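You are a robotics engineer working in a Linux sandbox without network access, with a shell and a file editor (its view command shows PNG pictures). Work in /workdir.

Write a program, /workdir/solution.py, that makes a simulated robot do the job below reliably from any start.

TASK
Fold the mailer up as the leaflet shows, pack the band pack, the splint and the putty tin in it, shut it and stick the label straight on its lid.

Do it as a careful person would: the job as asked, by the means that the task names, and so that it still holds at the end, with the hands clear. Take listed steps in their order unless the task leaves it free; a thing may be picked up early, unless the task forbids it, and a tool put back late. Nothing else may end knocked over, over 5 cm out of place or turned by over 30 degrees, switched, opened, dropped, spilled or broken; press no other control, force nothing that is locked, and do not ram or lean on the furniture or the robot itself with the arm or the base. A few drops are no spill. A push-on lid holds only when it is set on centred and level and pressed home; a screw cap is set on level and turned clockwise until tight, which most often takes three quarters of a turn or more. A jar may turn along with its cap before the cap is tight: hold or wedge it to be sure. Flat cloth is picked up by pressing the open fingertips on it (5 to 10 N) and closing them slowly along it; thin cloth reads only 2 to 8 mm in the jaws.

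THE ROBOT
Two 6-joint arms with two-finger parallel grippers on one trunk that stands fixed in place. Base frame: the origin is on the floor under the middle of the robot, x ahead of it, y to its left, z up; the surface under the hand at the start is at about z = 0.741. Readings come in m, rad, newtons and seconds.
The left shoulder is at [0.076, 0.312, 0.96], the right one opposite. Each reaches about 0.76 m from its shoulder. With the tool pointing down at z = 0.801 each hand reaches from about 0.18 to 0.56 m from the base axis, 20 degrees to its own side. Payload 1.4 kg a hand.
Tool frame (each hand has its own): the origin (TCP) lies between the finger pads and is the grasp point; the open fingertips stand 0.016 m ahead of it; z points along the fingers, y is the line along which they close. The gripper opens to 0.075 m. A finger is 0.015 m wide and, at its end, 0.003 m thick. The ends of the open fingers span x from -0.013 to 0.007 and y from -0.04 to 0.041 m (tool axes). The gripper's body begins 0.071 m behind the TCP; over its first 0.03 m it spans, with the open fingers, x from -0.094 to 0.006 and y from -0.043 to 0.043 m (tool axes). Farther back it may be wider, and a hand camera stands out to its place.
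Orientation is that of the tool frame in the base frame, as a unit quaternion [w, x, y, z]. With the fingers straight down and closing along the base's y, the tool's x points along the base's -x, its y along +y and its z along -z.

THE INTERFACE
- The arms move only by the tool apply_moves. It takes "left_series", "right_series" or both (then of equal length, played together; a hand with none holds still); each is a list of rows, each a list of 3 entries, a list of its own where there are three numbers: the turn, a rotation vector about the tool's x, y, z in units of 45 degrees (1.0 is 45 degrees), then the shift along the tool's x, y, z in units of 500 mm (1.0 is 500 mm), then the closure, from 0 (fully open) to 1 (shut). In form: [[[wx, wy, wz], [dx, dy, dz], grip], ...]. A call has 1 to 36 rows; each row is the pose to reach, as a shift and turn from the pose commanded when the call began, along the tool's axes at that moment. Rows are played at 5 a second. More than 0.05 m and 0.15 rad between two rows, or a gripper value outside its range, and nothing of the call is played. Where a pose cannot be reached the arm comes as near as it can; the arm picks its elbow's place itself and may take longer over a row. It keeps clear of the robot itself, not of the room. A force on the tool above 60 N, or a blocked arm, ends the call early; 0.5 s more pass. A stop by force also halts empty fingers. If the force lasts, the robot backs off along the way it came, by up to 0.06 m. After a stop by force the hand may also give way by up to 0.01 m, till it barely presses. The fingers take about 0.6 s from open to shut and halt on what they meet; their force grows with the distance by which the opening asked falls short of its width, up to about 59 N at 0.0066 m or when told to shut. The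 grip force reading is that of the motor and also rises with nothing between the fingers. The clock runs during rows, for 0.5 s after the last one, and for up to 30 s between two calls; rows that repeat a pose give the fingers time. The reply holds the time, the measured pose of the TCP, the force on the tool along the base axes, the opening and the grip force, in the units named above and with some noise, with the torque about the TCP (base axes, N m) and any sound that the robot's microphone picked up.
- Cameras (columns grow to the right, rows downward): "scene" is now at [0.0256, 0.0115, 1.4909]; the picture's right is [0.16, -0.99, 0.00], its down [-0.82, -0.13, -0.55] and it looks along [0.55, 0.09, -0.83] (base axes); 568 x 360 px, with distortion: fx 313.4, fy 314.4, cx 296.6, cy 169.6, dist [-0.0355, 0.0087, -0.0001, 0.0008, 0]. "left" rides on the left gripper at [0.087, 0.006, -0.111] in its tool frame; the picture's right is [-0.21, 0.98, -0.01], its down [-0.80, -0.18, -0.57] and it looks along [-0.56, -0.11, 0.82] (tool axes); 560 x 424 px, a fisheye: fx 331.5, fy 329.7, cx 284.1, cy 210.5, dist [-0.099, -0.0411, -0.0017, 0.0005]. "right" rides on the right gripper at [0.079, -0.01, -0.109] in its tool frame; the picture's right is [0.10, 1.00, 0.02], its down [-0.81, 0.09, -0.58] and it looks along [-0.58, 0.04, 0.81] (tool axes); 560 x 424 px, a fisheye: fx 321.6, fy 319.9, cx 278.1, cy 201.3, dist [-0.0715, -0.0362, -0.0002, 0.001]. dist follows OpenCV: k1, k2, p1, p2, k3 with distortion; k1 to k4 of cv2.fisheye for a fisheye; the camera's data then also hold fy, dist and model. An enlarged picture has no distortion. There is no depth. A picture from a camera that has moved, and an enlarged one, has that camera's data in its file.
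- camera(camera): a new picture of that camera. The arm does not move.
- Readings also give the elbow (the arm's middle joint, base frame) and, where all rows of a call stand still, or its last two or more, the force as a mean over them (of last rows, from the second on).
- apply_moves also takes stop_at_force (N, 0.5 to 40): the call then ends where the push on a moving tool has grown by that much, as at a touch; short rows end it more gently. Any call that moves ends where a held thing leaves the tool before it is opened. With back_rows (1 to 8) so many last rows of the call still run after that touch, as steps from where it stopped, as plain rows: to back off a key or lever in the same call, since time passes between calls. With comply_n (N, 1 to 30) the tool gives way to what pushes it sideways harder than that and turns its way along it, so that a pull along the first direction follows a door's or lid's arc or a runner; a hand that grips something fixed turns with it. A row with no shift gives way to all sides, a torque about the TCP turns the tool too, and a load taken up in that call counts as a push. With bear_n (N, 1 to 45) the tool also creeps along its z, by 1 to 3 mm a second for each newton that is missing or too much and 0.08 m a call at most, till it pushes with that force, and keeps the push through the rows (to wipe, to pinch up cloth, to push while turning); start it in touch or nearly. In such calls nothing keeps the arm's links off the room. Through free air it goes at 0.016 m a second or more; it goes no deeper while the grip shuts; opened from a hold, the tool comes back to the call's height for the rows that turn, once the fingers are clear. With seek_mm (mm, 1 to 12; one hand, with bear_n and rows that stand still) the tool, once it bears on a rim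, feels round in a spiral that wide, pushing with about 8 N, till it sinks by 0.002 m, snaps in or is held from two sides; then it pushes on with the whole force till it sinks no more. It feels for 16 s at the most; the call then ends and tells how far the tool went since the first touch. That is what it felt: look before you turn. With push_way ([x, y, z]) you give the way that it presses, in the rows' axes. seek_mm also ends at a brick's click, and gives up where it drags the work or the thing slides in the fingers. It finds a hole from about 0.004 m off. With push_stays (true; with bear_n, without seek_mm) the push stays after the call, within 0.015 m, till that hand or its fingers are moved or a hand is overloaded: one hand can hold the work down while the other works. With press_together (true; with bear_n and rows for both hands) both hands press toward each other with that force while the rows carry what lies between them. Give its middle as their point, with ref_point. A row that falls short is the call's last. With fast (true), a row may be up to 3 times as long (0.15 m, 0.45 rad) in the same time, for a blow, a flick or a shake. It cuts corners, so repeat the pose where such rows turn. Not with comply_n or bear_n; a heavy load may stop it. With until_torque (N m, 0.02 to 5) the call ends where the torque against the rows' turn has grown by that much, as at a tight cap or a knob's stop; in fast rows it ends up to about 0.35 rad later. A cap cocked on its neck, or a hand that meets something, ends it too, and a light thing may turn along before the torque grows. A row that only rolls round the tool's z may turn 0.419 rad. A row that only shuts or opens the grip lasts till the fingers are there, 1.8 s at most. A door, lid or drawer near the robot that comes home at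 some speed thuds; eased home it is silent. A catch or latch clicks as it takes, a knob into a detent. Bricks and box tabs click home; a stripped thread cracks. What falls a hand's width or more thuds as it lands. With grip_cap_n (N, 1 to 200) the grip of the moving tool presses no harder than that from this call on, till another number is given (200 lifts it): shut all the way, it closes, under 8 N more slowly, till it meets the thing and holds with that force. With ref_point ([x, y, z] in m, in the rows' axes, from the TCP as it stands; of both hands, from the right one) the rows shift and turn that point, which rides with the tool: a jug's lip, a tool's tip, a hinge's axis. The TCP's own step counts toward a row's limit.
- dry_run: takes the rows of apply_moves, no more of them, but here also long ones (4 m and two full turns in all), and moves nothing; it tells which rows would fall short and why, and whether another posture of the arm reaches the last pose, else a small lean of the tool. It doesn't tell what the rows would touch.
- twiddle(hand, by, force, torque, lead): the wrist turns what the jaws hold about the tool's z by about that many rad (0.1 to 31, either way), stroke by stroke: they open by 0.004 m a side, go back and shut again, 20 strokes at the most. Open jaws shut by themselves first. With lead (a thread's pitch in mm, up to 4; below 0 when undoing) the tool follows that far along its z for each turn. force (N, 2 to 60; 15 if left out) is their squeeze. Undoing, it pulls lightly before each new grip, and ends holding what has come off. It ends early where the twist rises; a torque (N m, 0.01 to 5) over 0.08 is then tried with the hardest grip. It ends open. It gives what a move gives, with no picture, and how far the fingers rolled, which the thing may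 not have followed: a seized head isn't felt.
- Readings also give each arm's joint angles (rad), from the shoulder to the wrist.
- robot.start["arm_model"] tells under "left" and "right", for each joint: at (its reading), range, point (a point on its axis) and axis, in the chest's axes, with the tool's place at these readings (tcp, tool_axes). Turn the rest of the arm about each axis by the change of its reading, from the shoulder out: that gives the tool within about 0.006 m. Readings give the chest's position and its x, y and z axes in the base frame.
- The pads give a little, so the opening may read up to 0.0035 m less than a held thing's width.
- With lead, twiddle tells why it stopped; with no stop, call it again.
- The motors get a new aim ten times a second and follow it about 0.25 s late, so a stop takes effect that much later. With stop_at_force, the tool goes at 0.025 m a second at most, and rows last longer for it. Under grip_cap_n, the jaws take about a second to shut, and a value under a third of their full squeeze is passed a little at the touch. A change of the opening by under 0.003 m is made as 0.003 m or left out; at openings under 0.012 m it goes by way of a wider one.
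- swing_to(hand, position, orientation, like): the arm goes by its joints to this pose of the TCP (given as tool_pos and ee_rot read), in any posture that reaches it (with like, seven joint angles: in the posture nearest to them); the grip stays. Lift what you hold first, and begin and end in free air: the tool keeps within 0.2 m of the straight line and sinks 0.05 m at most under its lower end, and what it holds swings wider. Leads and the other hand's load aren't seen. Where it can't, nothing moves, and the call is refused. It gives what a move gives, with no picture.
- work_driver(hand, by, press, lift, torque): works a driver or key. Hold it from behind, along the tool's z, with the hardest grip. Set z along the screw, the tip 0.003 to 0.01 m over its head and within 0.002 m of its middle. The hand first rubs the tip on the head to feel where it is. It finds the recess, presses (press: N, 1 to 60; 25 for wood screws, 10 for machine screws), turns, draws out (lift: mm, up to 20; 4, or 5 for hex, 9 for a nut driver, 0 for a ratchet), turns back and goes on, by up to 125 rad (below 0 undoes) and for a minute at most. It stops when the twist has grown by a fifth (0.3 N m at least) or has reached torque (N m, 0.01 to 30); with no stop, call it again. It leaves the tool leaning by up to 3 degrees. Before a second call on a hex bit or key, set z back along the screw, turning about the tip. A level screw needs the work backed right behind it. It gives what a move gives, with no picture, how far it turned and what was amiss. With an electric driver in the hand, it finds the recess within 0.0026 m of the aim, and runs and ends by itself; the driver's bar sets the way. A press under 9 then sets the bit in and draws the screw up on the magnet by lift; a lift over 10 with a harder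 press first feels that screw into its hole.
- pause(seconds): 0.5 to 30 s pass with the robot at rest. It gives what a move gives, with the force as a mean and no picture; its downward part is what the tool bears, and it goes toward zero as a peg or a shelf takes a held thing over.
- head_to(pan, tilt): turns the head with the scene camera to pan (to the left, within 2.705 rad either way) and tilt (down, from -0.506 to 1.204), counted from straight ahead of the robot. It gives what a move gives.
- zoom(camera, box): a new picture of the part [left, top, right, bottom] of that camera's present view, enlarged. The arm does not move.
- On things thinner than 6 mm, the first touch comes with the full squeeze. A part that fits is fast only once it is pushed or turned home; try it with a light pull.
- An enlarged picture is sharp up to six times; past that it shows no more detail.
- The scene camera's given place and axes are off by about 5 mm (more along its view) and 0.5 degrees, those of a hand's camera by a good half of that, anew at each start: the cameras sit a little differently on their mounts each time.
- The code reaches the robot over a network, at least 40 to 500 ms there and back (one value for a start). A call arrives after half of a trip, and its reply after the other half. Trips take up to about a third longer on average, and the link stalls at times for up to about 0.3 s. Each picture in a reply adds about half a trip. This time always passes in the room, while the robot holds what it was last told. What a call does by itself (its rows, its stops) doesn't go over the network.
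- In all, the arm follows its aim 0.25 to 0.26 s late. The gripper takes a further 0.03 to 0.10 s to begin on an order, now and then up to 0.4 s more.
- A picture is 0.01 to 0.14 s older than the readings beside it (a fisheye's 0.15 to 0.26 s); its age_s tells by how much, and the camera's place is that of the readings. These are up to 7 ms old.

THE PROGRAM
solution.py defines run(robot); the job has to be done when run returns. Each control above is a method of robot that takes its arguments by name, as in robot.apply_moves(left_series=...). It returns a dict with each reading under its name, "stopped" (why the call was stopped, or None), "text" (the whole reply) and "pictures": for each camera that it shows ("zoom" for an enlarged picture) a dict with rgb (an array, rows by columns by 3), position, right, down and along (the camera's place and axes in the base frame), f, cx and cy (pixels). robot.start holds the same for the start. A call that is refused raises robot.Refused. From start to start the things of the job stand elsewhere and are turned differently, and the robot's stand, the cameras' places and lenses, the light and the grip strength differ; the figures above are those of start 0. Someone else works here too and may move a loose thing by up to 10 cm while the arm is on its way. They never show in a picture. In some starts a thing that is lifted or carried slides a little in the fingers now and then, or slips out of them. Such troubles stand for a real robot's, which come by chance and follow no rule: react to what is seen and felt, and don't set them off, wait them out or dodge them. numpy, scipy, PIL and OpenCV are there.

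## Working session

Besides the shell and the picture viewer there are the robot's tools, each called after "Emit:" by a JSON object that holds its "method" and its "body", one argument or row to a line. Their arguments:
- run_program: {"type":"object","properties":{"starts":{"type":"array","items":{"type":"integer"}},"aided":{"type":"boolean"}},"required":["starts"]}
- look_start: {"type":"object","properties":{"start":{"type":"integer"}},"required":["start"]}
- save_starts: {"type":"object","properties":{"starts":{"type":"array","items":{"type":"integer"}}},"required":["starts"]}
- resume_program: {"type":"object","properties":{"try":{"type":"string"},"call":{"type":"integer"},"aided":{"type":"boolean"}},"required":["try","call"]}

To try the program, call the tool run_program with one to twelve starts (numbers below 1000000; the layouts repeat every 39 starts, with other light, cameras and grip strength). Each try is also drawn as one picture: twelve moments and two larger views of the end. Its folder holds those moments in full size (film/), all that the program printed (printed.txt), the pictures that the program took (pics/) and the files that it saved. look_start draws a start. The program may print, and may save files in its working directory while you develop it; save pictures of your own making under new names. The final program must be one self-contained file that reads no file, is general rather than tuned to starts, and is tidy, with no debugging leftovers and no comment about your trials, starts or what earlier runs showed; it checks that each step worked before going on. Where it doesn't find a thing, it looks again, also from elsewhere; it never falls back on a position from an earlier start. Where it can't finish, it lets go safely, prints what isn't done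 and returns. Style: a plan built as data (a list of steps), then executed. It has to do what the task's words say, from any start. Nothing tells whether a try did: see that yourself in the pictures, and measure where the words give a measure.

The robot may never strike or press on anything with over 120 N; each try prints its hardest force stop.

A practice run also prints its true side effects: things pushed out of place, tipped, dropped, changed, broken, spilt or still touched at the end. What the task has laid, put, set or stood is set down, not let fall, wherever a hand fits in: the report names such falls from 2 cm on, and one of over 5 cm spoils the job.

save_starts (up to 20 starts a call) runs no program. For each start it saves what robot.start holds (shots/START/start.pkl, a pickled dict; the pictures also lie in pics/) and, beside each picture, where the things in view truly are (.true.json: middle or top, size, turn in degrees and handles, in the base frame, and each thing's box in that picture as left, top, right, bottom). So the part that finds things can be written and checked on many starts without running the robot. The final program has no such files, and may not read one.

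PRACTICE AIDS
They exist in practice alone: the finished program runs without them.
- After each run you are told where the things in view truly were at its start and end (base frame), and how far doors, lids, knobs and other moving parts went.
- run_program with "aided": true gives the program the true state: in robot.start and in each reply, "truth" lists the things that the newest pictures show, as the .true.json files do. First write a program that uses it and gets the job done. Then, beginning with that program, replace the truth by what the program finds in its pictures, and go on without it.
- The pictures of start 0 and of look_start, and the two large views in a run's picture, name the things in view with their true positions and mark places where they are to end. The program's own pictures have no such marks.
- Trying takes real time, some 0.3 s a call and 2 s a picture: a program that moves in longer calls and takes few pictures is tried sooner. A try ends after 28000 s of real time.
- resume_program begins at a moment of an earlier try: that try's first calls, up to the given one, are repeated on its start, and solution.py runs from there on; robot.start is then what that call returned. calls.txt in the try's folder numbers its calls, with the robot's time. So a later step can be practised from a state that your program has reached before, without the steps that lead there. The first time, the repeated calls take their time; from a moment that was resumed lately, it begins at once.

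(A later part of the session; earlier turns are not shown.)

```bash
cd /workdir && cat src/blank.py; awk '/^class MailerFit/,0' src/sight.py; awk '/^def find_mailer/{p=1} p&&/^def /&&!/find_mailer/{exit} p' src/look.py
```

```text
# ---------------------------------------------------------------- the mailer
# Its frame: origin under the middle of its floor, x to its right, y toward its lid, z up.

CARD = 3 * MM
HUB = np.array([0, 58, 0]) * MM  # the middle of the flat blank


def _both_sides(half):
    return half + [(-x, y) for x, y in reversed(half) if x]


def _panels():
    """name: (parent, point on the crease, axis that folds it up, outline), for the flat blank in mm."""
    ear = [(100, 65), (153.5, 65), (157, 68.5), (157, 106), (132.5, 119.5), (100, 122)]
    panels = {
        "floor": (None, (0, 0), (1, 0), _both_sides([(103.2, -61.5), (103.2, 61.5)])),
        "front": ("floor", (0, -61.5), (-1, 0),
                  _both_sides([(0, -114), (7.5, -117), (10.5, -124.5), (100, -124.5), (100, -61.5)])),
        "back": ("floor", (0, 61.5), (1, 0), _both_sides([(100, 61.5), (100, 124.5)])),
        "lid": ("back", (0, 124.5), (1, 0), _both_sides([(92.2, 124.5), (92.2, 244)])),
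        "tuck": ("lid", (0, 244), (1, 0),
                 _both_sides([(87.3, 244), (87.3, 278), (84.5, 289), (76.5, 297), (65.5, 300)])),
    }
    side = {
        "front ear": ("front", 100, [(x, -y) for x, y in reversed(ear)]),
        "back ear": ("back", 100, ear),
        "outer": ("floor", 103.2, [(103.2, -61.5), (166.4, -62.3), (166.4, 62.3), (103.2, 61.5)]),
        "top": ("outer", 166.4, [(166.4, -58), (173.1, -58), (173.1, 58), (166.4, 58)]),
        "inner": ("top", 173.1, [(173.1, -58), (233.7, -55.5), (233.7, 55.5), (173.1, 58)]),
        "wing": ("lid", 92.2, [(92.2, 126.5), (99, 127), (110, 131.5), (128, 148), (145.7, 176.5),
                               (145.7, 217.5), (92.2, 236.5)]),
    }
    for hand, s in (("left", -1), ("right", 1)):
        for name, (parent, crease, outline) in side.items():
            panels[f"{hand} {name}"] = (f"{hand} {parent}" if parent in side else parent, (s * crease, 0),
                                        (0, -s), [(s * x, y) for x, y in outline[::s]])
    return {name: (parent, np.array([*point, 1.5]) * MM, np.array([*axis, 0.0]),
                   np.array([(x, y, 1.5) for x, y in outline]) * MM)
            for name, (parent, point, axis, outline) in panels.items()}


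PANELS = _panels()


def folded(angles):
    """For each panel, the motion that takes it from the flat blank to where these creases (degrees) put it.

    Under "lying", another panel than the floor may be named that stays flat on the table.
    """
    places = {None: np.eye(4)}
    for name, (parent, point, axis, _) in PANELS.items():
        angle = angles.get(name, 0.0)
        places[name] = places[parent] @ about(point, axis * angle * DEG) if angle else places[parent]
    if "lying" in angles:
        return {name: inverse(places[angles["lying"]]) @ place for name, place in places.items()}
    return places


def _cover(outline):
    """Points spread over a panel."""
    low, high = outline.min(0), outline.max(0)
    grid = [(x, y, low[2]) for x in np.arange(low[0] + 0.012, high[0], 0.016)
            for y in np.arange(low[1] + 0.012, high[1], 0.016)
            if cv2.pointPolygonTest(outline[:, :2].astype(np.float32), (x, y), True) > 0.005]
    return np.vstack([outline, along_outline(outline, 0.01)[0], np.reshape(grid, (-1, 3))])


PANEL_POINTS = {name: _cover(panel[3]) for name, panel in PANELS.items()}


def raised_points(angles, without=()):
    """Points of the panels that stand off the table."""
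    places = folded(angles)
    points = np.vstack([apply(places[name], PANEL_POINTS[name]) for name in PANELS if name not in without])
    return points[points[:, 2] > 5 * MM]
class MailerFit:
    """Finds the place and the creases with which the mailer looks as in a view."""

    def __init__(self, view, height, locked=None):
        self.view, self.height, self.contrast, self.locked = view, height, greenness(view.rgb), locked or {}
        teal = tealness(view.rgb)
        parts = blobs(closed(teal > 0.5, 7), 1200)
        if not parts:
            raise Trouble("the mailer is not in sight")
        self.card = binary_fill_holes(parts[0])
        self.gain = cv2.resize(np.maximum(teal, 0.5 * self.card) - 0.4, None, fx=0.5, fy=0.5, interpolation=cv2.INTER_AREA)
        dx, dy = (cv2.Sobel(cv2.GaussianBlur(self.contrast, (0, 0), 0.7), -1, *order) for order in ((1, 0), (0, 1)))
        edges, heading = cv2.Canny(dx.astype(np.int16), dy.astype(np.int16), 18, 30, L2gradient=True) > 0, np.arctan2(-dy, -dx)
        self.from_edges = np.array([cv2.distanceTransform(
            (~(edges & (np.abs(wrap(heading - k * math.pi / 8)) < 0.5))).astype(np.uint8), cv2.DIST_L2, 3) for k in range(16)])

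    @staticmethod
    def state(mailer, angles):
        angles = {**angles, **{f"{hand} rolled": rolled(angles, hand) for hand in HANDS}}
        return np.array([*mailer[:2, 3], yaw_of(mailer), *(angles[name] for name in BENDS)])

    def unpack(self, x):
        angles = {name: float(x[k]) for name, k in BEND_INDEX.items()}
        for hand in HANDS:
            roll = angles.pop(f"{hand} rolled")
            angles[f"{hand} top"] = float(np.interp(roll, (0, 65, 110, 180), (0, 5, 36, 80)))
            angles[f"{hand} inner"] = roll - angles[f"{hand} top"]
        return level(x[0], x[1], self.height, x[2]), {**angles, **self.locked}

    def places(self, x):
        mailer, angles = self.unpack(x)
        return mailer @ np.array(list(folded(angles).values())[1:])

    def rims(self, places):
        """The rims of the faces that are turned to the camera, and points a little outside them."""
        eyes = apply(inverse(places), self.view.pose[:3, 3])[RIM_OWNERS]
        points = RIM + np.outer(np.sign(eyes[:, 2]), EZ) * CARD / 2
        T = places[RIM_OWNERS]
        return np.einsum("nij,knj->kni", T[:, :3, :3], [points, points + MM * RIM_OUTWARD]) + T[:, :3, 3]

    def silhouette(self, places):
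        mask = np.zeros(self.gain.shape, np.uint8)
        for T, panel in zip(places, PANELS.values()):
            cv2.fillPoly(mask, [np.round(4 * self.view.project(apply(T, panel[3])) - 2).astype(np.int32)], 1, shift=3)
        return mask

    def showing(self, places, mask):
        """For each point of the rims: its pixel, the way across the rim there, and how clearly it ought to show."""
        back, rims = inverse(places), self.rims(places)
        eyes, points = apply(back, self.view.pose[:3, 3]), apply(back, rims[0])
        rays = unit(eyes[:, None] - points)
        ahead = (CARD / 2 - points[..., 2]) / (rays[..., 2] + 1e-9)
        hides = (panel_at(points + rays * ahead[..., None]) == np.arange(len(places))[:, None]) & (ahead > 4 * MM)
        own = rays[RIM_OWNERS, np.arange(len(RIM))]
        pixels, beyond = self.view.project(rims)
        lengthwise = self.view.project(rims[0] + np.cross(rims[1] - rims[0], places[RIM_OWNERS, :3, 2])) - pixels
        across = unit(lengthwise[:, ::-1] * (1, -1))
        across *= np.sign(np.sum(across * (beyond - pixels), 1))[:, None]
        stands_out = sample(mask, (pixels + 5 * across)[None] / 2)[0] == 0
        cut_shows = RIM_CUT & (np.sum(own * RIM_OUTWARD, 1) > 0.3)
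        clear = ~hides.any(0) & (stands_out | cut_shows) & self.view.inside(pixels) & (np.abs(own[:, 2]) > 0.02)
        length = np.linalg.norm(lengthwise, axis=1)
        return pixels, across, clear * length / length.max()

    def weights(self, x):
        places = self.places(x)
        return self.showing(places, self.silhouette(places))[2]

    def covering(self, x):
        return np.sum(self.gain, where=self.silhouette(self.places(x)) > 0)

    def score(self, x, blur=2.0):
        places = self.places(x)
        mask = self.silhouette(places)
        pixels, across, weights = self.showing(places, mask)
        columns, rows = np.clip(pixels.round().astype(int), 0, self.view.size - 1).T
        away = self.from_edges[np.round(np.arctan2(across[:, 1], across[:, 0]) * 8 / math.pi).astype(int) % 16, rows, columns]
        return weights @ (np.exp(-(away / blur) ** 2) - 0.4) + 0.2 * np.sum(self.gain, where=mask > 0)

    def refine(self, x, reaches=(7, 4, 2.5), give=4.0):
        """The nearest good fit, and the panels of it whose rims are not where they should show."""
        x, agree = fit_outline(self.view, self.contrast, lambda x: self.rims(self.places(x)), x,
                               np.array([0.01, 0.01, 0.06] + [give] * len(BENDS)), reaches, lambda x: 0.3 * self.weights(x))
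        x[3:] = np.clip(x[3:], *np.transpose(list(BENDS.values())))
        weights = self.weights(x)
        missing, due = np.bincount(RIM_OWNERS, weights * ~agree), np.bincount(RIM_OWNERS, weights)
        return x, [name for name, a, b in zip(PANELS, missing, due) if a > 1.5 + 0.25 * b]

    def locate(self, x, turns):
        """Shifts and turns the mailer as it is till it covers the card in the picture."""
        def centred(x):
            middles = [self.view.on_plane(np.argwhere(mask).mean(0)[::-1] * scale, self.height) if mask.any() else 0
                       for mask, scale in ((self.card[::2, ::2], 2), (self.silhouette(self.places(x)), 2))]
            return x + np.pad((middles[0] - middles[1])[:2], (0, len(x) - 2))

        ways = np.eye(len(x))[:3]
        x = max([x] + [centred(centred(x + ways[2] * turn * DEG)) for turn in turns], key=self.covering)
        for step in (8, 4, 4, 2, 2):
            for way in ways * np.array([[MM], [MM], [0.4 * DEG]]):
                x = max((x + k * step * way for k in (0, -1, 1)), key=self.covering)
        return x

    def scan(self, x, names, step):
        """The best state with any angle of a crease, or of a side wall's two: it stays rolled up only when upright."""
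        index = [BEND_INDEX[name] for name in names]
        grid = np.stack(np.meshgrid(*(np.arange(*BENDS[name], step) for name in names)), -1).reshape(-1, len(names))
        grid = grid[(grid[:, -1] < 135) | (grid[:, 0] > 78)]
        states = np.tile(x, (len(grid), 1))
        states[:, index] = grid
        return max([x, *states], key=lambda y: self.score(y, 1.5 + step / 4) - np.interp(np.abs(y - x).sum(), (0, 15, 25, 60), (0, 1.5, 1.5, 6)))

    def track(self, mailer, guesses, turns):
        """From where the mailer was and what its creases may be to what they are; and how well that covers the card."""
        x, doubtful = max((self.refine(self.locate(self.state(mailer, angles), turns)) for angles in guesses),
                          key=lambda fit: self.score(fit[0]))
        doubtful += [name for name in PANELS if np.ptp([angles.get(name, 0) for angles in guesses]) > 3]
        for _ in range(3):
            y, doubtful = x, set(doubtful) - set(self.locked)
            if {"back", "lid"} & doubtful:
                y = self.scan(y if self.locked else self.scan(y, ["back"], 1.5), ["lid"], 2)
            for name in BENDS:
                hand = name.split()[0]
                if name.endswith("outer") and set(side_panels(hand)[:3]) & doubtful:
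                    y = self.scan(y, [name, f"{hand} rolled"], 7.5)
                elif name in doubtful and name not in ("back", "lid"):
                    y = self.scan(y, [name], 2.5)
            if y is x:
                break
            y, doubtful = self.refine(y)
            if self.score(y) < self.score(x) + 0.5:
                break
            x = y
        mask = self.silhouette(self.places(x)) > 0
        mask[mask] = self.view.on_plane(2 * np.argwhere(mask)[:, ::-1], self.height)[:, 0] > IN_SIGHT
        card = cv2.resize(self.card.astype(np.uint8), mask.shape[::-1]) > 0
        return *self.unpack(x), np.sum(mask & card) / np.sum(mask | card)
def find_mailer(bench):
    """Measures the mailer's place and creases."""
    eyes, height = bench.eyes, bench.mailer[2, 3]
    middle, half = ((0, 0.025, 0.09), (0.25, 0.18)) if "right side" in bench.achieved else (HUB, (0.33, 0.26))
    guesses = [bench.seen] + [bench.angles] * (bench.angles != bench.seen)

    def find():
        mailer = bench.mailer
        for turns in ((-30, -15, 0, 15, 30), range(0, 360, 15)):
            fit = MailerFit(eyes.close_up(apply(mailer, middle), *half), height, bench.locked_creases())
            mailer, angles, cover = fit.track(mailer, guesses, turns)
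            if cover > 0.86:
                return mailer, angles
            whole = MailerFit(eyes.overview(), height)
            mailer = whole.unpack(whole.locate(whole.state(mailer, bench.seen), [0]))[0]
        return (mailer, angles) if cover > 0.75 else None

    mailer, bench.seen = eyes.search("mailer", find)
    bench.shift(mailer)
    bench.angles = dict(bench.seen)
```

```bash
cd /workdir && awk '/^class Room/,/^class Arm/' src/motion.py; cat tools/fsn.py
```

```text
class Room:
    """What one arm has to keep clear of: the table, points of things, the other arm and the robot's trunk."""

    def __init__(self, arm, table, points, other):
        self.arm, self.hand, self.load, self.table, self.points, self.other = arm, arm.hand, arm.load, table, points, other

    def from_other_arm(self, T, closure):
        (arm, arm_radii), (tool, tool_radii) = arm_balls(self.hand, solve_arm(self.hand, T)[0]), gripper_balls(T, closure)
        return nearest(np.concatenate([arm, tool], 1), np.concatenate([arm_radii, tool_radii]), *self.other)

    def from_robot(self, T, closure):
        """The least gap to the other arm and the trunk. The robot guards its trunk by the poses that it reads."""
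        q = self.arm.read_joints(T)
        parts = np.concatenate([apply(forward(self.hand, q)[0], np.array([(-44, 0, -85), (86, 0, -122)]) * MM),
                                arm_balls(self.hand, q)[0][:, [0, 2, 3, 4]]], 1)
        trunk = np.maximum(parts[..., 0] - (0.225, 0.182, 0.185, 0.205, 0.2, 0.195), parts[..., 2] - 0.96).min(1)
        return np.minimum(self.from_other_arm(T, closure), trunk) - self.arm.wariness

    def clearance(self, T, closure, touching=False):
        """The least gap at each pose. A touching tool is forgiven what is close to its fingertips."""
        arm, arm_radii = arm_balls(self.hand, solve_arm(self.hand, T)[0])
        half = (1 - closure) * FULL_OPENING / 2 / MM
        corners = [(x, s * y, z) for x in (7, -95) for s in (-1, 1) for y, z in ((half + 27, -50), (43, -66))]
        corners += [(104, 0, -118), (90, 0, -104)] + ([] if touching else [(0, -half, 17), (0, half, 17)])
        gaps = np.minimum(apply(T, np.array(corners) * MM)[..., 2].min(1), (arm[..., 2] - arm_radii).min(1))
        gaps -= self.table + CARD
        gaps = np.minimum(gaps, self.from_robot(T, closure))
        left = np.flatnonzero(gaps > -0.02) if len(self.points) else []
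        for first in range(0, len(left), 100):
            some = left[first:first + 100]
            back = inverse(T[some]).astype(np.float32) / np.float32(MM)
            x, y, z = np.moveaxis(back[:, :3, :3] @ self.points.T.astype(np.float32) + back[:, :3, 3:], 1, 0)
            away, from_tips = from_gripper(x, y, z, closure)
            if touching:
                away += np.maximum(0, 16 - 0.3 * from_tips)
            gaps[some] = np.minimum.reduce([gaps[some], away.min(1) * MM,
                                            nearest(arm[some, :6], arm_radii[:6], self.points)])
        if self.load and len(self.points) and not touching:
            gaps = np.minimum(gaps, nearest(T[:, None, :3, 3], self.load, self.points))
        return gaps

    def route(self, start, goal, closure, random):
        """Joint vectors of a free way between two poses."""
        ends = np.array([start, goal])
        end_joints, end_gaps = solve_arm(self.hand, ends)[0], self.clearance(ends, closure)
        weights = np.array([0.4, 0.4, 0.3, 0.2, 0.2, 0.12])

        def free(a, b, margin):
            q = np.linspace(a, b, 3 + int(np.linalg.norm((b - a) * weights) / 0.012))
            off_ends = np.linalg.norm((q[:, None] - end_joints) * weights, axis=2)
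            wanted = np.minimum(margin, (end_gaps - 0.002 + 0.08 * off_ends).min(1))
            return np.all(self.clearance(forward(self.hand, q)[0], closure) >= wanted)

        if free(*end_joints, 0.015):
            return end_joints
        for count, spread, margin in ((60, 0.05, 0.015), (200, 0.09, 0.015), (300, 0.04, 0.008), (400, 0.1, 0.004)):
            shares = np.clip(random.uniform(-0.5, 1.5, (count, 1)), 0, 1)
            T = forward(self.hand, end_joints[0] + shares * (end_joints[1] - end_joints[0]))[0]
            T[:, :3, 3] += (random.normal(0, 0.5, (count, 3)) + random.uniform(0, 2.5, (count, 1)) * EZ
                            - random.uniform(0, 1.5, (count, 1)) * T[:, :3, 2]) * spread
            T[:, :3, :3] = T[:, :3, :3] @ rot(random.normal(0, 2 * spread, (count, 3)))
            q, room = solve_arm(self.hand, T)
            nodes = np.vstack([end_joints, q[(room > 0.05) & (self.clearance(T, closure) > margin)]])
            lengths = np.linalg.norm((nodes[:, None] - nodes) * weights, axis=2) + 0.01
            lengths[0, 1] = lengths[1, 0] = 0
            tried = set()
            for _ in range(150):
                before = dijkstra(lengths, indices=1, return_predecessors=True)[1]
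                if before[0] < 0:
                    break
                way = [0]
                while way[-1] != 1:
                    way.append(before[way[-1]])
                for a, b in zip(way, way[1:]):
                    if (a, b) not in tried and not free(nodes[a], nodes[b], margin):
                        lengths[a, b] = lengths[b, a] = 0
                        for node in {a, b} - {0, 1}:
                            lengths[node] *= 1.15
                            lengths[:, node] *= 1.15
                        break
                    tried.add((a, b))
                else:
                    return nodes[way]
        raise Trouble(f"the {self.hand} hand has no free way")


def _turns():
    """Tool orientations spread over all that point down or sideways."""
    turns = []
    for tilt, count in ((0, 1), (12, 8), (24, 12), (35, 16), (45, 24), (54, 24), (66, 24), (78, 24), (90, 24)):
        for lean in np.arange(count) * 2 * math.pi / count:
            tip_over = rot(tilt * DEG * np.array([math.cos(lean), math.sin(lean), 0]))
            turns += [tip_over @ rot(EZ * heading * DEG) @ axes(-EZ, EX) for heading in range(0, 360, 15)]
    return np.array(turns)


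TURNS = _turns()


@dataclass
class Stop:
    """A station of a stroke: the tool poses that would do there, in the work's frame, and what each costs."""

    poses: np.ndarray
    costs: np.ndarray
    angles: dict = field(default_factory=dict)  # the mailer's creases by then
    force: tuple = (0, 0, 0)  # to push with
    at: tuple = TIP  # the point of the tool that pushes
    without: tuple = ()  # what may be brushed
    closure: float = 1.0
    speed: float = 0.07  # of the way to it
    grasps: np.ndarray = None  # for each pose, the tool's turn on what it holds
    swing: float = 42  # how far the tool may turn on the way to it


def closure_for(opening):
    return 1 - opening * MM / FULL_OPENING


def touch(point, normal=None, like=None, finger=None, turns=TURNS, **more):
    """A stop with the fingertips at a point (mm), lying on a surface with this normal.

    like gives each orientation a cost. Of open fingers, the one that lies toward finger is meant.
    """
    costs = like(turns) if like else np.zeros(len(turns))
    turns, costs = turns[np.isfinite(costs)], costs[np.isfinite(costs)]
    place, thickness = np.asarray(point) * MM - turns @ TIP, 2.5 * MM
    if finger is not None:
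        thickness /= 2
        half = (1 - more["closure"]) * FULL_OPENING / 2 + thickness
        place -= turns[:, :, 1] * (half * np.sign(turns[:, :, 1] @ finger))[:, None]
    if normal is not None:
        place += np.outer(np.abs(normal @ turns) @ [8 * MM, thickness, 0], normal)
    return Stop(pose(turns, place), costs, **more)


def either(stops, dislike=1.0):
    """One stop with the poses of several; the earlier ones are liked better."""
    return replace(stops[0], grasps=None, poses=np.vstack([stop.poses for stop in stops]),
                   costs=np.concatenate([stop.costs + dislike * k for k, stop in enumerate(stops)]))


def near(axis, way, degrees, both_ways=False):
    """A liking for orientations with a tool axis (0, 1, 2) along a way, or either way; none beyond so many degrees."""
    def cost(turns):
        cosine = turns[:, :, axis] @ unit(way)
        off = np.arccos(np.clip(np.abs(cosine) if both_ways else cosine, -1, 1)) / (degrees * DEG)
        return np.where(off < 1, off ** 2, np.inf)
    return cost


def both(*likings):
    return lambda turns: sum(liking(turns) for liking in likings)


def plan_stroke(frame, stops, rooms):
    """A pose for each stop, such that the arm stays in reach, keeps clear and turns little; with their cost."""
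    trail, total, last, last_grasps = [], None, None, None
    for stop, room in zip(stops, rooms):
        T = frame @ stop.poses
        q, reach = solve_arm(room.hand, T)
        cost = stop.costs + 0.1 * q[:, 4] ** 4 + 6 * np.minimum(0, SIDE[room.hand] * T[:, 1, 2]) ** 2
        if np.any(stop.force):
            pushed = pushing(room.hand, T, frame[:3, :3] @ stop.force, stop.at)
            reach = np.minimum(reach, solve_arm(room.hand, pushed)[1])
            cost += (gap(T, pushed)[0] / 0.12) ** 2
        cost += np.where(reach > 0.04, (np.maximum(0, 0.3 - reach) / 0.2) ** 2, np.inf)
        kept = np.flatnonzero(np.isfinite(cost))
        before = np.zeros(len(kept), int)
        if last is not None and len(kept):
            cosine = (T[kept, :3, :3].reshape(-1, 9) @ last.reshape(-1, 9).T - 1) / 2
            ways = np.where(cosine > math.cos(stop.swing * DEG), 8 * (1 - cosine) * (42 / stop.swing) ** 2 + total, np.inf)
            if stop.grasps is not None and last_grasps is not None:
                ways += np.abs(stop.grasps[kept, None] - last_grasps)
            cost[kept] += ways.min(1)
            before, kept = ways.argmin(1)[np.isfinite(cost[kept])], kept[np.isfinite(cost[kept])]
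        gaps = room.clearance(T[kept], stop.closure, touching=True) if len(kept) else np.zeros(0)
        if np.any(stop.force) and len(kept):
            gaps = np.minimum(gaps, room.from_robot(pushed[kept], stop.closure))
        cost = cost[kept] + (np.maximum(0, 0.014 - gaps) / 0.006) ** 2
        best = [k for k in np.argsort(cost)[:500] if gaps[k] > 0]
        if not best:
            lack = "no room" if len(kept) else "no reach"
            raise Trouble(f"the {room.hand} hand has {lack} at stop {len(trail)} of its stroke")
        total, chosen = cost[best], kept[best]
        last, last_grasps = T[chosen, :3, :3], None if stop.grasps is None else stop.grasps[chosen]
        trail.append((T[chosen], before[best]))
    poses, k = [], 0
    for T, before in reversed(trail):
        poses.append(T[k])
        k = before[k]
    return np.array(poses[::-1]), float(total[0])


# ---------------------------------------------------------------- moving

class Arm:
import sys;sys.path.insert(0,'tools')
from top import *
from solution import *
from builtins import print
def fsnap(st,what,k=0):
    L=[l for l in open(f'/workdir/tmp/f{st}/log.txt') if l.startswith('STEP')];i=[j for j,l in enumerate(L) if what in l][k]
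    s=pickle.load(open(f'/workdir/tmp/f{st}/snaps.pkl','rb'))[i];b=bench(st);vars(b).update(s['bench']);b.items={n:Item(**i) for n,i in b.items.items()};return b
if __name__=='__main__':
  S.log=lambda *a:'why z' in str(a[0]) and print(*a)
  for st,what,act in ((13,'stand the back',raise_back),(23,'stand the back',raise_back),(36,'stand the back',raise_back),(12,'tuck',fold_tuck)):
    b=fsnap(st,what,-1 if st==12 else 0);print(st,pstr(b.mailer))
    try: act(b,0)
    except Trouble as e: print(e)
```

```bash
cd /workdir && cat src/slide.py; grep -n "BENDS = " -A4 src/sight.py; cat > tmp/t1.py <<'E'
import sys;sys.path.insert(0,'tools');sys.path.insert(0,'.')
from fsn import *
S.log=lambda *a:print(*a)
def back_raising(ear, angles, over, low=-30):
    s = side_of(ear)
    def stop(angle, opening=0):
        bends = np.interp(angle, (0, 40, 95, 160), (50, 40, -10, low)) + np.array((0, -10, 10) if angle<80 else (0,-10))
        return astride(ear, s*134, 88, {**angles, "back": angle}, bends, 90 + s*np.arange(90,151,10), closure=closure_for(opening),speed=.05)
    return [stop(0,44)]+[stop(a) for a in np.linspace(0,over,12)[1:]]
b=fsnap(1,'crease the back')
b.things={}
for x,y in ((.395,0.04),(.395,-.04),(.42,0),(.37,0),(.395,.1)):
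  b.mailer=level(x,y,.745,-90*DEG)
  for h in HANDS:
    try:
        st=b.plan(h,back_raising(f'{h} back ear',b.angles,161));P=inverse(b.mailer)@st.poses
        print(x,y,h,'%.1f'%st.cost,P[0,:3,2]*9,P[0,:3,0]*9,P[6,:3,2]*9,P[-1,:3,2]*9,P[-1,:3,0]*9,solve_arm(h,st.poses)[1]*100)
        b.pinning([(-SIDE[h]*120,-15),(-SIDE[h]*135,-15)],st)
    except Trouble as e: print(x,y,h,e)
E
python3 tmp/t1.py
```

```text
# ---------------------------------------------------------------- putting the mailer where the hands can work

@dataclass
class Stand:
    """Where the mailer should lie for a step. Spots are (x, y, radius) in its frame, in mm."""

    ahead: float = None  # of the robot; with none, the mailer stays where it is
    bare: tuple = ()  # spots where the fingers need the bare table
    hidden: tuple = ()  # spots where nothing to be packed should be left
    rehearsed: bool = True


def carried_along(bench, stop, frames):
    """The same stop with the mailer at each of these poses."""
    return [replace(stop, poses=step @ stop.poses, without=tuple(PANELS)[1:])
            for step in inverse(bench.mailer) @ frames]


def plan_dragging(bench, frames):
    """A stroke that takes the mailer by its handle along a way, as far as one hand can go with it."""
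    handle = handle_of(bench)
    for count in sorted({min(len(frames), most) for most in (99, 9, 6, 4, 3, 2)}, reverse=True):
        for hand in nearer_hands(frames[count // 2] @ pose(None, PANELS[handle][3].mean(0))):
            with contextlib.suppress(Trouble):
                return bench.plan(hand, [by_handle(hand, handle, bench.angles, taking=True),
                                         *carried_along(bench, by_handle(hand, handle, bench.angles), frames[1:count])])
    raise Trouble(f"no hand can draw the mailer by its {handle}")


def drag(bench, frames):
    stroke = plan_dragging(bench, frames)
    with bench.pinch(stroke) as rest:
        bench.play(rest)
        bench.home_in(stroke.hand, stroke.poses[-1], 3 * MM)
        bench.shift(frames[len(rest.stops)])


def outline_of(bench):
    places = folded(bench.angles)
    return np.vstack([apply(places[name], along_outline(panel[3], 0.03)[0]) for name, panel in PANELS.items()])


def from_fixtures(bench):
    return distances(bench.things["feeder"], bench.things["leaflet"])


def best_place(bench, stand, action, content):
    """The pose of the mailer nearest to a stand's at which an action can be planned; content favours the present one."""
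    here = np.array([*bench.mailer[:2, 3], yaw_of(bench.mailer)])
    scales = np.array([0.025, 0.06, 8 * DEG])
    wanted = np.array([stand.ahead, 0.04, -90 * DEG]) + scales * bench.whim[0] * (1.5, 1, 0.5)
    offsets = np.stack(np.meshgrid(np.arange(-3, 6, 0.25), np.arange(-2, 4.5, 0.25), np.arange(-3, 3.1, 0.5)), -1).reshape(-1, 3)
    offsets = np.vstack([wrap(here - wanted) / scales, offsets])
    x, y, yaw = (wanted + offsets * scales).T
    places = level(x, y, bench.mailer[2, 3], yaw)
    far = from_fixtures(bench)
    spare = np.minimum(far[cells(apply(places, outline_of(bench)))].min(1) - 0.005,
                       bench.inland(apply(places, PANELS["floor"][3])).min(1))
    for spot in np.array(stand.bare) * MM:
        points = apply(places, spot * (1, 1, 0))
        spare = np.minimum.reduce([spare, far[cells(points)] - spot[2], bench.inland(points) - 0.012])
    costs = np.where((spare > 0.008) & (x > 0.305), np.sum(offsets ** 2, 1) + np.maximum(0, 0.022 - spare) / 0.002, np.inf)
    costs[0] = np.sum(offsets[0] ** 2) if spare[0] > 0 else np.inf
    ranks = np.sqrt(costs)
    ranks[0] -= content
    for _ in range(30):
        k = np.argmin(ranks)
        if np.isfinite(ranks[k]) and (not stand.rehearsed or bench.rehearse(action, places[k])):
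            return places[k] if k else bench.mailer
        ranks[np.linalg.norm(offsets - offsets[k], axis=1) < 0.9] = np.inf
    raise Trouble("there is no place for the mailer where the hands have room")


def frames_through(bench, stations, counts):
    """Poses of the mailer along stations (x and y of its hub, its yaw), with so many steps between each two."""
    legs = [stations[..., k, None, :] + np.diff(stations, axis=-2)[..., k, None, :] * np.arange(1, count + 1)[:, None] / count
            for k, count in enumerate(counts) if count]
    x, y, yaw = np.moveaxis(np.concatenate([stations[..., :1, :], *legs], -2), -1, 0)
    return level(x, y, bench.mailer[2, 3], yaw) @ pose(None, -HUB)


def within_reach(bench, frames):
    """Whether a hand could hold the mailer's handle at these poses, with its wrist clear of the trunk."""
    found = np.zeros(frames.shape[:-2], bool)
    for hand in HANDS:
        for grasp in by_handle(hand, handle_of(bench), bench.angles).poses[3::7]:
            T = frames @ grasp
            found |= (solve_arm(hand, T)[1] > 0.1) & (T[..., 0, 3] - 0.2 * T[..., 0, 2] > 0.23)
    return found


def way_to(bench, goal):
    """Poses that take the mailer to a goal on the table, clear of the fixtures and past few loose things."""
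    start, end = (np.append(apply(T, HUB)[:2], yaw_of(T)) for T in (bench.mailer, goal))
    turns = [turn for turn in wrap(end[2] - start[2]) + np.array([0, -2, 2]) * math.pi if abs(turn) < 1.5 * math.pi]
    vias = [start[:2], end[:2], *GRID[75:145:7, 160:280:8, :2].reshape(-1, 2)]
    stations = np.array([[start, (*via, start[2] + a * turn), (*via, start[2] + b * turn), (*end[:2], start[2] + turn)]
                         for turn in turns for via in vias for a, b in ((1, 1), (0, 1), (0.5, 0.5), (0, 0))])
    legs = np.linalg.norm(np.diff(stations, axis=1) * (1, 1, 0.17), axis=2)
    frames = frames_through(bench, stations, (6, 10, 6))
    swept = cells(apply(frames.reshape(-1, 4, 4), outline_of(bench)).reshape(len(frames), -1, 3))
    gaps = from_fixtures(bench)[swept].min(1)
    costs = legs.sum(1) + 0.01 * (legs > 0).sum(1) + 20 * np.maximum(0, min(0.025, gaps.max()) - gaps)
    costs += 20 * np.maximum(0, 0.09 - bench.inland(stations).min(1))
    costs += 2 * (1 - within_reach(bench, frames[:, 1::2]).mean(1))
    costs += sum(0.1 * (distances(bench.things[name])[swept].min(1) < 0.012) for name in loose_items(bench))
    k = np.argmin(costs)
    return frames_through(bench, stations[k], np.ceil(legs[k] / 0.04 - 0.01).astype(int))


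def spot_points(place, spots, scale=1.0):
    rings = np.vstack([share * rim_of((2, 2, 0), True)[0][::4] for share in (0.3, 0.65, 1)])
    return [apply(place, ((x, y, 0) + scale * radius * rings) * MM) for x, y, radius in spots]


def hindering(bench, action):
    """The fewest loose things without which an action can be planned."""
    loose = loose_items(bench)
    choices = (names for count in range(len(loose) + 1) for names in combinations(loose, count))
    return next((names for names in choices if bench.rehearse(action, bench.mailer, set(loose) - set(names))), ())


def bring_to(bench, attempt, stand, action):
    """Moves the mailer to the best place for an action, after taking loose things out of its way."""
    if bench.angles != bench.seen:
        find_mailer(bench)
    for round_ in range(14):
        glance_at_items(bench)
        goal = best_place(bench, stand, action, 1.2 + 0.1 * round_) if stand.ahead else bench.mailer
        frames = [goal] if goal is bench.mailer else way_to(bench, goal)
        needed = spot_points(frames[-1], stand.bare, 0.6 + 0.25 * attempt) + spot_points(frames[-1], stand.hidden)
        if len(frames) > 1:
            needed += [apply(blend(A, B, np.array([0.5, 1])), outline_of(bench)).reshape(-1, 3) for A, B in zip(frames, frames[1:])]
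        from_needed, from_card = distances(*needed), distances(apply(bench.mailer, outline_of(bench)))
        in_the_way = [name for name in loose_items(bench) if from_needed[cells(bench.things[name])].min()
                      < min(0.012, from_card[cells(bench.things[name])].min())]
        if stand.rehearsed and len(frames) == 1:
            in_the_way += hindering(bench, action)
        if in_the_way:
            set_aside(bench, min(in_the_way, key=lambda name: bench.items[name].place[0, 3]), frames[-1], needed)
        elif len(frames) > 1:
            drag(bench, frames)
        else:
            return
        bench.step_back()
        find_mailer(bench)
93:BENDS = {"back": (0, 112), "lid": (-12, 96), "front": (0, 115), "tuck": (-8, 135),
94-         **{f"{hand} {name}": span for hand in HANDS for name, span in (
95-             ("outer", (0, 92)), ("rolled", (0, 182)), ("front ear", (-16, 120)), ("back ear", (-16, 120)), ("wing", (-8, 135)))}}
96-BEND_INDEX = {name: 3 + k for k, name in enumerate(BENDS)}
97-
why: reach 34 of 42
  why z [5 -0 -7] x [6 4 5] table/trunk 22 other 175 {}
0.395 0.04 left the left hand has no room at stop 5 of its stroke @plan>plan_stroke
why: reach 29 of 42
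  why z [-6 -1 -7] x [-7 3 5] table/trunk 14 other 197 {}
0.395 0.04 right the right hand has no room at stop 5 of its stroke @plan>plan_stroke
why: reach 29 of 42
  why z [6 -1 -7] x [7 3 5] table/trunk 14 other 197 {}
0.395 -0.04 left the left hand has no room at stop 5 of its stroke @plan>plan_stroke
why: reach 34 of 42
  why z [-5 -0 -7] x [-6 4 5] table/trunk 22 other 175 {}
0.395 -0.04 right the right hand has no room at stop 5 of its stroke @plan>plan_stroke
why: reach 31 of 42
  why z [6 -1 -7] x [7 3 5] table/trunk 14 other 219 {}
0.42 0 left the left hand has no room at stop 5 of its stroke @plan>plan_stroke
why: reach 31 of 42
  why z [-6 -1 -7] x [-7 3 5] table/trunk 14 other 219 {}
0.42 0 right the right hand has no room at stop 5 of its stroke @plan>plan_stroke
why: reach 31 of 42
  why z [6 -1 -7] x [7 3 5] table/trunk 14 other 185 {}
0.37 0 left the left hand has no room at stop 5 of its stroke @plan>plan_stroke
why: reach 31 of 42
  why z [-6 -1 -7] x [-7 3 5] table/trunk 14 other 185 {}
0.37 0 right the right hand has no room at stop 5 of its stroke @plan>plan_stroke
why: reach 33 of 42
  why z [5 -0 -7] x [6 4 5] table/trunk 22 other 181 {}
0.395 0.1 left the left hand has no room at stop 5 of its stroke @plan>plan_stroke
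why: reach 25 of 42
  why z [-6 -2 -7] x [-7 2 6] table/trunk 6 other 220 {}
0.395 0.1 right the right hand has no room at stop 5 of its stroke @plan>plan_stroke
```

```bash
cd /workdir && cat > tmp/t1.py <<'E'
import sys;sys.path.insert(0,'tools');sys.path.insert(0,'.')
from fsn import *
b=fsnap(1,'crease the back');b.angles['front']=9
b.things={};b.mailer=level(.395,.04,.745,-90*DEG)
for h in HANDS:
 ear=f'{h} back ear';s=SIDE[h]
 for spot in ((134,88),(138,92)):
  print(h,spot)
  bends=np.arange(-60,91,10);ways=np.arange(90,151,10);out={}
  for th in (0,30,60,90,110,135,160):
    st=astride(ear,s*spot[0],spot[1],{**b.angles,'back':th},bends,90+s*ways)
    T=b.mailer@st.poses;r=b.room(h,st.angles,st.without,(PARKED[OTHER[h]],1.))
    ok=(solve_arm(h,T)[1]>.1)&(r.clearance(T,1.,True)>0.001);ok=ok.reshape(len(bends),-1)
    for g in range(ok.shape[1]):
        k=bends[ok[:,g]];out.setdefault(g,[]).append('%3d..%3d'%(k.min(),k.max()) if len(k) else '   --   ')
  for g in out: print(g//len(ways),ways[g%len(ways)]-90,*out[g],sep=' | ')
E
python3 tmp/t1.py
```

```text
left (134, 88)
0 | 0 |    --    |    --    |    --    |    --    |    --    |    --    | -60..-40
0 | 10 |    --    |    --    |    --    |    --    |    --    |    --    | -60..-30
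0 | 20 |    --    |    --    |    --    |    --    |    --    | -50..-40 | -60..-30
0 | 30 |    --    |    --    |    --    |    --    |    --    | -60..-30 | -60..-20
0 | 40 |    --    |    --    |    --    |    --    | -40..-20 | -60..-20 | -60..-20
0 | 50 |    --    |    --    |  10.. 10 | -30.. 10 | -50..  0 | -60..-10 | -60..-20
0 | 60 |    --    |    --    |  10.. 10 | -30.. 10 | -60.. 10 | -60..  0 | -60..-20
1 | 0 |  30.. 90 |  20.. 90 |  60.. 90 |    --    |    --    |    --    |    --   
1 | 10 |  40.. 70 |  20.. 90 |  40.. 90 |    --    |    --    |    --    |    --   
1 | 20 |    --    |  20.. 90 |  20.. 90 |    --    |    --    |    --    |    --   
1 | 30 |    --    |  30.. 90 |  30.. 90 |  30.. 70 |    --    |    --    |    --   
1 | 40 |    --    |  50.. 80 |  50.. 90 |  50.. 90 |    --    |    --    |    --   
1 | 50 |    --    |    --    |  80.. 90 |  80.. 90 |    --    |    --    |    --   
1 | 60 |    --    |    --    |    --    |    --    |    --    |    --    |    --   
left (138, 92)
0 | 0 |    --    |    --    |    --    |    --    |    --    |    --    | -60..-40
0 | 10 |    --    |    --    |    --    |    --    |    --    |    --    | -60..-30
0 | 20 |    --    |    --    |    --    |    --    |    --    | -50..-30 | -60..-30
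0 | 30 |    --    |    --    |    --    |    --    |    --    | -60..-30 | -60..-20
0 | 40 |    --    |    --    |    --    |    --    | -40..-20 | -60..-20 | -60..-20
0 | 50 |    --    |    --    |  10.. 10 | -20.. 20 | -50..  0 | -60..-10 | -60..-20
0 | 60 |    --    |    --    |  10.. 10 | -30.. 10 | -60.. 10 | -60..  0 | -60..-20
1 | 0 |  30.. 90 |  20.. 90 |  60.. 90 |    --    |    --    |    --    |    --   
1 | 10 |  50.. 60 |  20.. 90 |  30.. 90 |    --    |    --    |    --    |    --   
1 | 20 |    --    |  20.. 90 |  20.. 90 |    --    |    --    |    --    |    --   
1 | 30 |    --    |  30.. 90 |  20.. 90 |  20.. 90 |    --    |    --    |    --   
1 | 40 |    --    |  60.. 80 |  40.. 90 |  40.. 90 |    --    |    --    |    --   
1 | 50 |    --    |    --    |  80.. 90 |  80.. 90 |    --    |    --    |    --   
1 | 60 |    --    |    --    |    --    |    --    |    --    |    --    |    --   
right (134, 88)
0 | 0 |  30.. 80 |  20.. 90 |  60.. 90 |    --    |    --    |    --    |    --   
0 | 10 |  30.. 50 |  20.. 90 |  40.. 90 |    --    |    --    |    --    |    --   
0 | 20 |    --    |  20.. 90 |  20.. 90 |    --    |    --    | -10..-10 |    --   
0 | 30 |    --    |  30.. 90 |  30.. 90 |  30.. 70 |    --    |    --    |    --   
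0 | 40 |    --    |    --    |  50.. 90 |  50.. 90 |    --    |    --    |    --   
0 | 50 |    --    |    --    |  80.. 90 |  80.. 90 |    --    |    --    |    --   
0 | 60 |    --    |    --    |    --    |    --    |    --    |    --    |    --   
1 | 0 |    --    |    --    |    --    |    --    |    --    |    --    | -60..-40
1 | 10 |    --    |    --    |    --    |    --    |    --    |    --    | -60..-30
1 | 20 |    --    |    --    |    --    |    --    |    --    | -50..-40 | -60..-30
1 | 30 |    --    |    --    |    --    |    --    |    --    | -60..-30 | -60..-20
1 | 40 |    --    |    --    |    --    |    --    | -40..-20 | -60..-20 | -60..-20
1 | 50 |    --    |    --    |    --    | -30..  0 | -50..  0 | -60..-10 | -60..-20
1 | 60 |    --    |    --    |    --    | -30..  0 | -60..  0 | -60..  0 | -60..-20
right (138, 92)
0 | 0 |  30.. 80 |  20.. 90 |  60.. 90 |    --    |    --    |    --    |    --   
0 | 10 |  30.. 50 |  20.. 90 |  30.. 90 |    --    |    --    |    --    |    --   
0 | 20 |    --    |  20.. 90 |  20.. 90 |    --    |    --    | -10..-10 |    --   
0 | 30 |    --    |  30.. 90 |  20.. 90 | -20.. 90 | -20..-20 | -20..-20 | -20..-20
0 | 40 |    --    |    --    |  40.. 90 |  40.. 90 |    --    |    --    |    --   
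0 | 50 |    --    |    --    |  80.. 90 |  80.. 90 |    --    |    --    |    --   
0 | 60 |    --    |    --    |    --    |    --    |    --    |    --    |    --   
1 | 0 |    --    |    --    |    --    |    --    |    --    |    --    | -60..-40
1 | 10 |    --    |    --    |    --    |    --    |    --    | -40..-40 | -60..-30
1 | 20 |    --    |    --    |    --    |    --    |    --    | -50..-30 | -60..-30
1 | 30 |    --    |    --    |    --    |    --    |    --    | -60..-30 | -60..-20
1 | 40 |    --    |    --    |    --    |    --    | -40..-20 | -60..-20 | -60..-20
1 | 50 |    --    |    --    |   0.. 10 | -30..  0 | -50..  0 | -60..-10 | -60..-20
1 | 60 |    --    |    --    |  10.. 10 | -30..  0 | -60..  0 | -60..  0 | -60..-20
```

```bash
cd /workdir && grep -l "straighten" runs/*/log.txt | head; grep -h "Lw=-[12][0-9]" runs/12[1-9]*/log.txt runs/13[0-4]*/log.txt | cut -c1-200 | head -5; ls exp; grep -l straighten exp/*
```

```text
runs/120_start39/log.txt
runs/120_start42/log.txt
runs/131_start77/log.txt
body.py
dev.py
go.py
k1.py
k2.py
k3.py
lab.py
p1.py
p2.py
p3.py
p4.py
p5.py
p6.py
p7.py
stored.py
u1.py
u2.py
x.py
z1.py
exp/k3.py
```

```bash
cd /workdir && grep -h "Lw=" runs/13[1-4]*/log.txt | sed -E 's/.*(\[[0-9]+s\]).*(Lw=[-0-9(!)]+).*/\1 \2/' | uniq -f1 | head -20 | tr '\n' ' '; cat exp/k3.py | head -30; cat exp/z1.py exp/go.py
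```

```text
[896s] Lw=15 [940s] Lw=4 [959s] Lw=3 [981s] Lw=4 [1035s] Lw=3 def tell(b,hand,tag):
    s=SIDE[hand];shot(b,(s*80,0,30),.13);F=b.mailer[:3,:3].T@b.arms[hand].force;T=TRUE_ANGLES
    log(f" {tag}: tip{b.tip(hand)} o{b.arms[hand].opening*1e3:.1f} F{F} |",*('%.1f'%T[n]+'?'*(n not in FRESH) for n in side_panels(hand)[:3]),TRUTH['mailer']['tilt'] or '')
def side_angles(hand, outer, rolled):
    top = np.interp(rolled, (0, 68, 117, 150, 180), (0, 48, 66, 74, 80))
    return dict(zip(side_panels(hand), (outer, top, rolled - top)))
def side_rolling(hand, y, angles):
    s, outer, inner = SIDE[hand], f"{hand} outer", f"{hand} inner"
    now = np.array([angles[outer], rolled(angles, hand)])
    def stop(raised, rolled, off=0):
        then = {**side_angles(hand, raised, rolled), "back": 93}
        places = folded(then)
        high, radius = np.interp(rolled, (100, 150), (48, 26)), np.interp(raised + rolled, (110, 190, 240), (36, 48, 46))
        point = apply(places[inner], np.array([s * (173.1 + radius), y, -off]) * MM) / MM
        span = point - apply(places[outer], np.array([s * (103.2 + high), y, 0]) * MM) / MM
        turns, costs = leaning(s * EX, min(50, math.atan2(span[2], -s * span[0]) / DEG), (0,))
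        share = np.clip((raised - now[0]) / (88 - now[0]), 0, 1)
        return touch(point, -places[inner][:3, 2], lambda _: costs, -s * EX, turns, angles=then, speed=0.04,
                     closure=closure_for(min(66, np.linalg.norm(span) + off)), without=side_panels(hand),
                     force=share * np.array([-s*np.interp(rolled,(100,150),(1.2,2.6)), 0, -np.interp(raised + rolled, (110, 180), (0, 3.2))]))
    upright = 88, max(now[1], 100)
    way = [*np.linspace(now, upright, 4), *np.linspace(upright, (89, 150), 4)[1:]]
    return [stop(*now, 20)] + [stop(*pair) for pair in way]
def seat(b,hand,*station):
    stop=side_seating(hand,[station])[0]
    if "click" not in b.rig.heard: b.play(Stroke(hand, [stop], b.mailer @ stop.poses));tell(b,hand,station)
def lock(b,hand):
    stand_walls(b)
    way_in = side_seating(hand, [(89, 21, 20, 31, -1, 4)])
    way_out = side_seating(hand, [(95, 23, 19, 18, 1, 0), (82, 20, 30, 44, 0, 0), (78, 12, 100, 70, 0, 0)])
def go(b):
    b.attempts.clear();n=[s.what for s in PLAN].index('lock the left side');left=execute(b,PLAN[:n]);b.recover();log('LEFT',[s.what for s in left][:1])
def go(b):
    b.attempts.clear();left=execute(b,PLAN);b.recover();log('LEFT',[s.what for s in left][:1])
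```

```bash
cd /workdir && awk '/STEP.*#184/{p=1} /STEP.*#289/{p=0} p' runs/135_start51/log.txt | cut -c1-220; awk '/STEP.*#314/{p=1} /STEP.*#342/{p=0} p' runs/135_start51/log.txt | cut -c1-220; grep -h -A3 "STEP.*stand the back wall up (0" runs/120_*/log.txt | grep -E "lag|MOVED" | cut -c1-200 | head -8
```

```text
STEP [391s #184] lift the lid (0) cpu 28
  DRAG 4 to [384 55 737] -90, got to [384 55 737] -90
  SEEN [426s] [394 59 737] -90 err[19 -3] 0.5 c[90] 6s | F=67 lid=-11 tuck=88 Lbe=-7(!38) Li=12(!-0) Lw=-3 Rbe=-13 Rw=-7
   MOVED mailer [444s] [-3 0 -18] 0 lift_back>hold>bear_down
   MOVED mailer [456s] [-9 0 0] 6 
   [456s] 11/11 lag[-0 -2 -1]: l tip[-78 -25 123] z[8 0 -4] F[-3 3 2] o75 r tip[83 -20 3] z[-7 2 -5] F[1 -1 19] o0  Rbe=0 B=93 Lbe=38 lid=8 Rw=0
  SEEN [481s] [365 59 737] -84 err[3 -3] 0.1 c[95] 3s | F=66 B=45 lid=3 Lbe=37 Li=3 Rw=-3
STEP [481s #213] stand the back wall up (0) cpu 42
  CARRY band pack [475 -231 737] 163 to [416 -360 737] -180
  SEEN [515s] [365 60 737] -84 err[3 -2] 0.1 c[95] 1s | F=66 B=45 lid=3 Lbe=37
  ITEM band pack [417 -356 737] 0 err[2 0] 0.3 size[82 49 19] [83 49 18] tilt 0 in [419 8 0] 84
  DRAG 3 to [395 40 737] -90, got to [395 40 737] -90
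  SEEN [538s] [397 44 737] -90 err[3 -2] 0.2 c[96] 1s | F=78 B=42 Lbe=38 Rw=-3
   MOVED mailer [560s] [-54 -6 0] 24 
   [560s] 6/6 lag[7 -2 -25]: l tip[-32 -1 57] z[6 -2 -6] F[-5 7 17] o0 r tip[139 -18 2] z[-5 2 -8] F[2 -2 18] o0  B=94 lid=-17
   MOVED mailer [562s] [-27 -24 0] 15 
   MOVED mailer [576s] [25 12 3] -10 
  SEEN [586s] [341 26 737] -61 err[3 -3] 0.4 c[93] 1s | F=78 B=44 Lbe=37 Lo=3 Lw=-8
STEP [586s #261] stand the back wall up (1) cpu 50
  DRAG 4 to [395 40 737] -90, got to [395 40 737] -90
  SEEN [611s] [400 43 737] -90 err[3 -2] -0.5 c[96] 0s | F=78 B=43 Lbe=38 Lw=-8
   MOVED mailer [633s] [-57 -11 0] 24 
   [633s] 6/6 lag[8 2 -31]: l tip[-33 -6 58] z[6 -2 -6] F[-6 4 19] o0 r tip[141 -18 2] z[-5 2 -8] F[6 -1 19] o0  B=94 lid=-22
   MOVED mailer [635s] [-22 -20 0] 12 
   MOVED mailer [650s] [24 12 3] -9 
  SEEN [659s] [346 22 737] -62 err[3 -3] -0.1 c[94] 1s | F=78 B=42 lid=-12 tuck=-4 Lbe=37 Lo=3 Lw=-8(!-15)
STEP [728s #314] stand the back wall up (3) cpu 62
  DRAG 3 to [384 43 737] -88, got to [384 43 737] -88
  SEEN [750s] [386 48 737] -88 err[3 -1] -0.1 c[94] 0s | F=78 B=41 lid=-12 Lbe=38 Lw=42(!-27)
   [772s] 6/6 lag[8 9 15]: l tip[-33 -13 12] z[4 -2 -8] F[-1 1 0] o0 r tip[138 -23 2] z[-5 2 -7] F[1 -2 18] o0  B=35
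  SEEN [798s] [388 48 737] -89 err[2 -2] 0.3 c[94] 1s | F=78 B=27 lid=-12 Lbe=36 Lw=-8
   [1113s] 6/6 lag[2 -10 -14]: l tip[-27 7 46] z[6 -1 -6] F[-1 3 8] o0 r tip[138 -20 3] z[-5 2 -8] F[-1 -1 16] o0  Rbe=-14 B=143 Lw=30
   [437s] 6/6 lag[5 -9 -10]: l tip[-30 5 40] z[6 -1 -6] F[-3 2 7] o0 r tip[139 -19 2] z[-5 2 -8] F[1 -1 18] o0  Rbe=-20 B=145 lid=9
   [523s] 6/6 lag[1 -14 -17]: l tip[-26 11 48] z[6 -1 -6] F[-4 7 9] o0 r tip[138 -21 2] z[-5 2 -8] F[1 -1 16] o0  Rbe=-7 B=141
   [896s] 6/6 lag[3 -11 -13]: l tip[-28 7 44] z[6 -1 -6] F[-2 2 9] o0 r tip[140 -18 2] z[-5 2 -7] F[0 0 15] o0  Rbe=-15 B=144
   [530s] 6/6 lag[2 -11 -11]: l tip[-27 7 41] z[6 -3 -6] F[-4 5 11] o0 r tip[137 -19 -2] z[-6 4 -5] F[0 -1 16] o0  B=145 lid=11 Rbe=-17
   [560s] 6/6 lag[1 -11 -15]: l tip[-26 6 45] z[6 -3 -6] F[-4 4 10] o0 r tip[138 -21 4] z[-5 2 -7] F[-1 -0 14] o0  lid=11 B=141 Rbe=-8
   [390s] 6/6 lag[5 -14 -13]: l tip[-30 10 43] z[6 -3 -6] F[-3 3 8] o0 r tip[138 -22 0] z[-5 2 -8] F[-2 -0 14] o0  Rbe=-11 B=142 Lbe=-11
```

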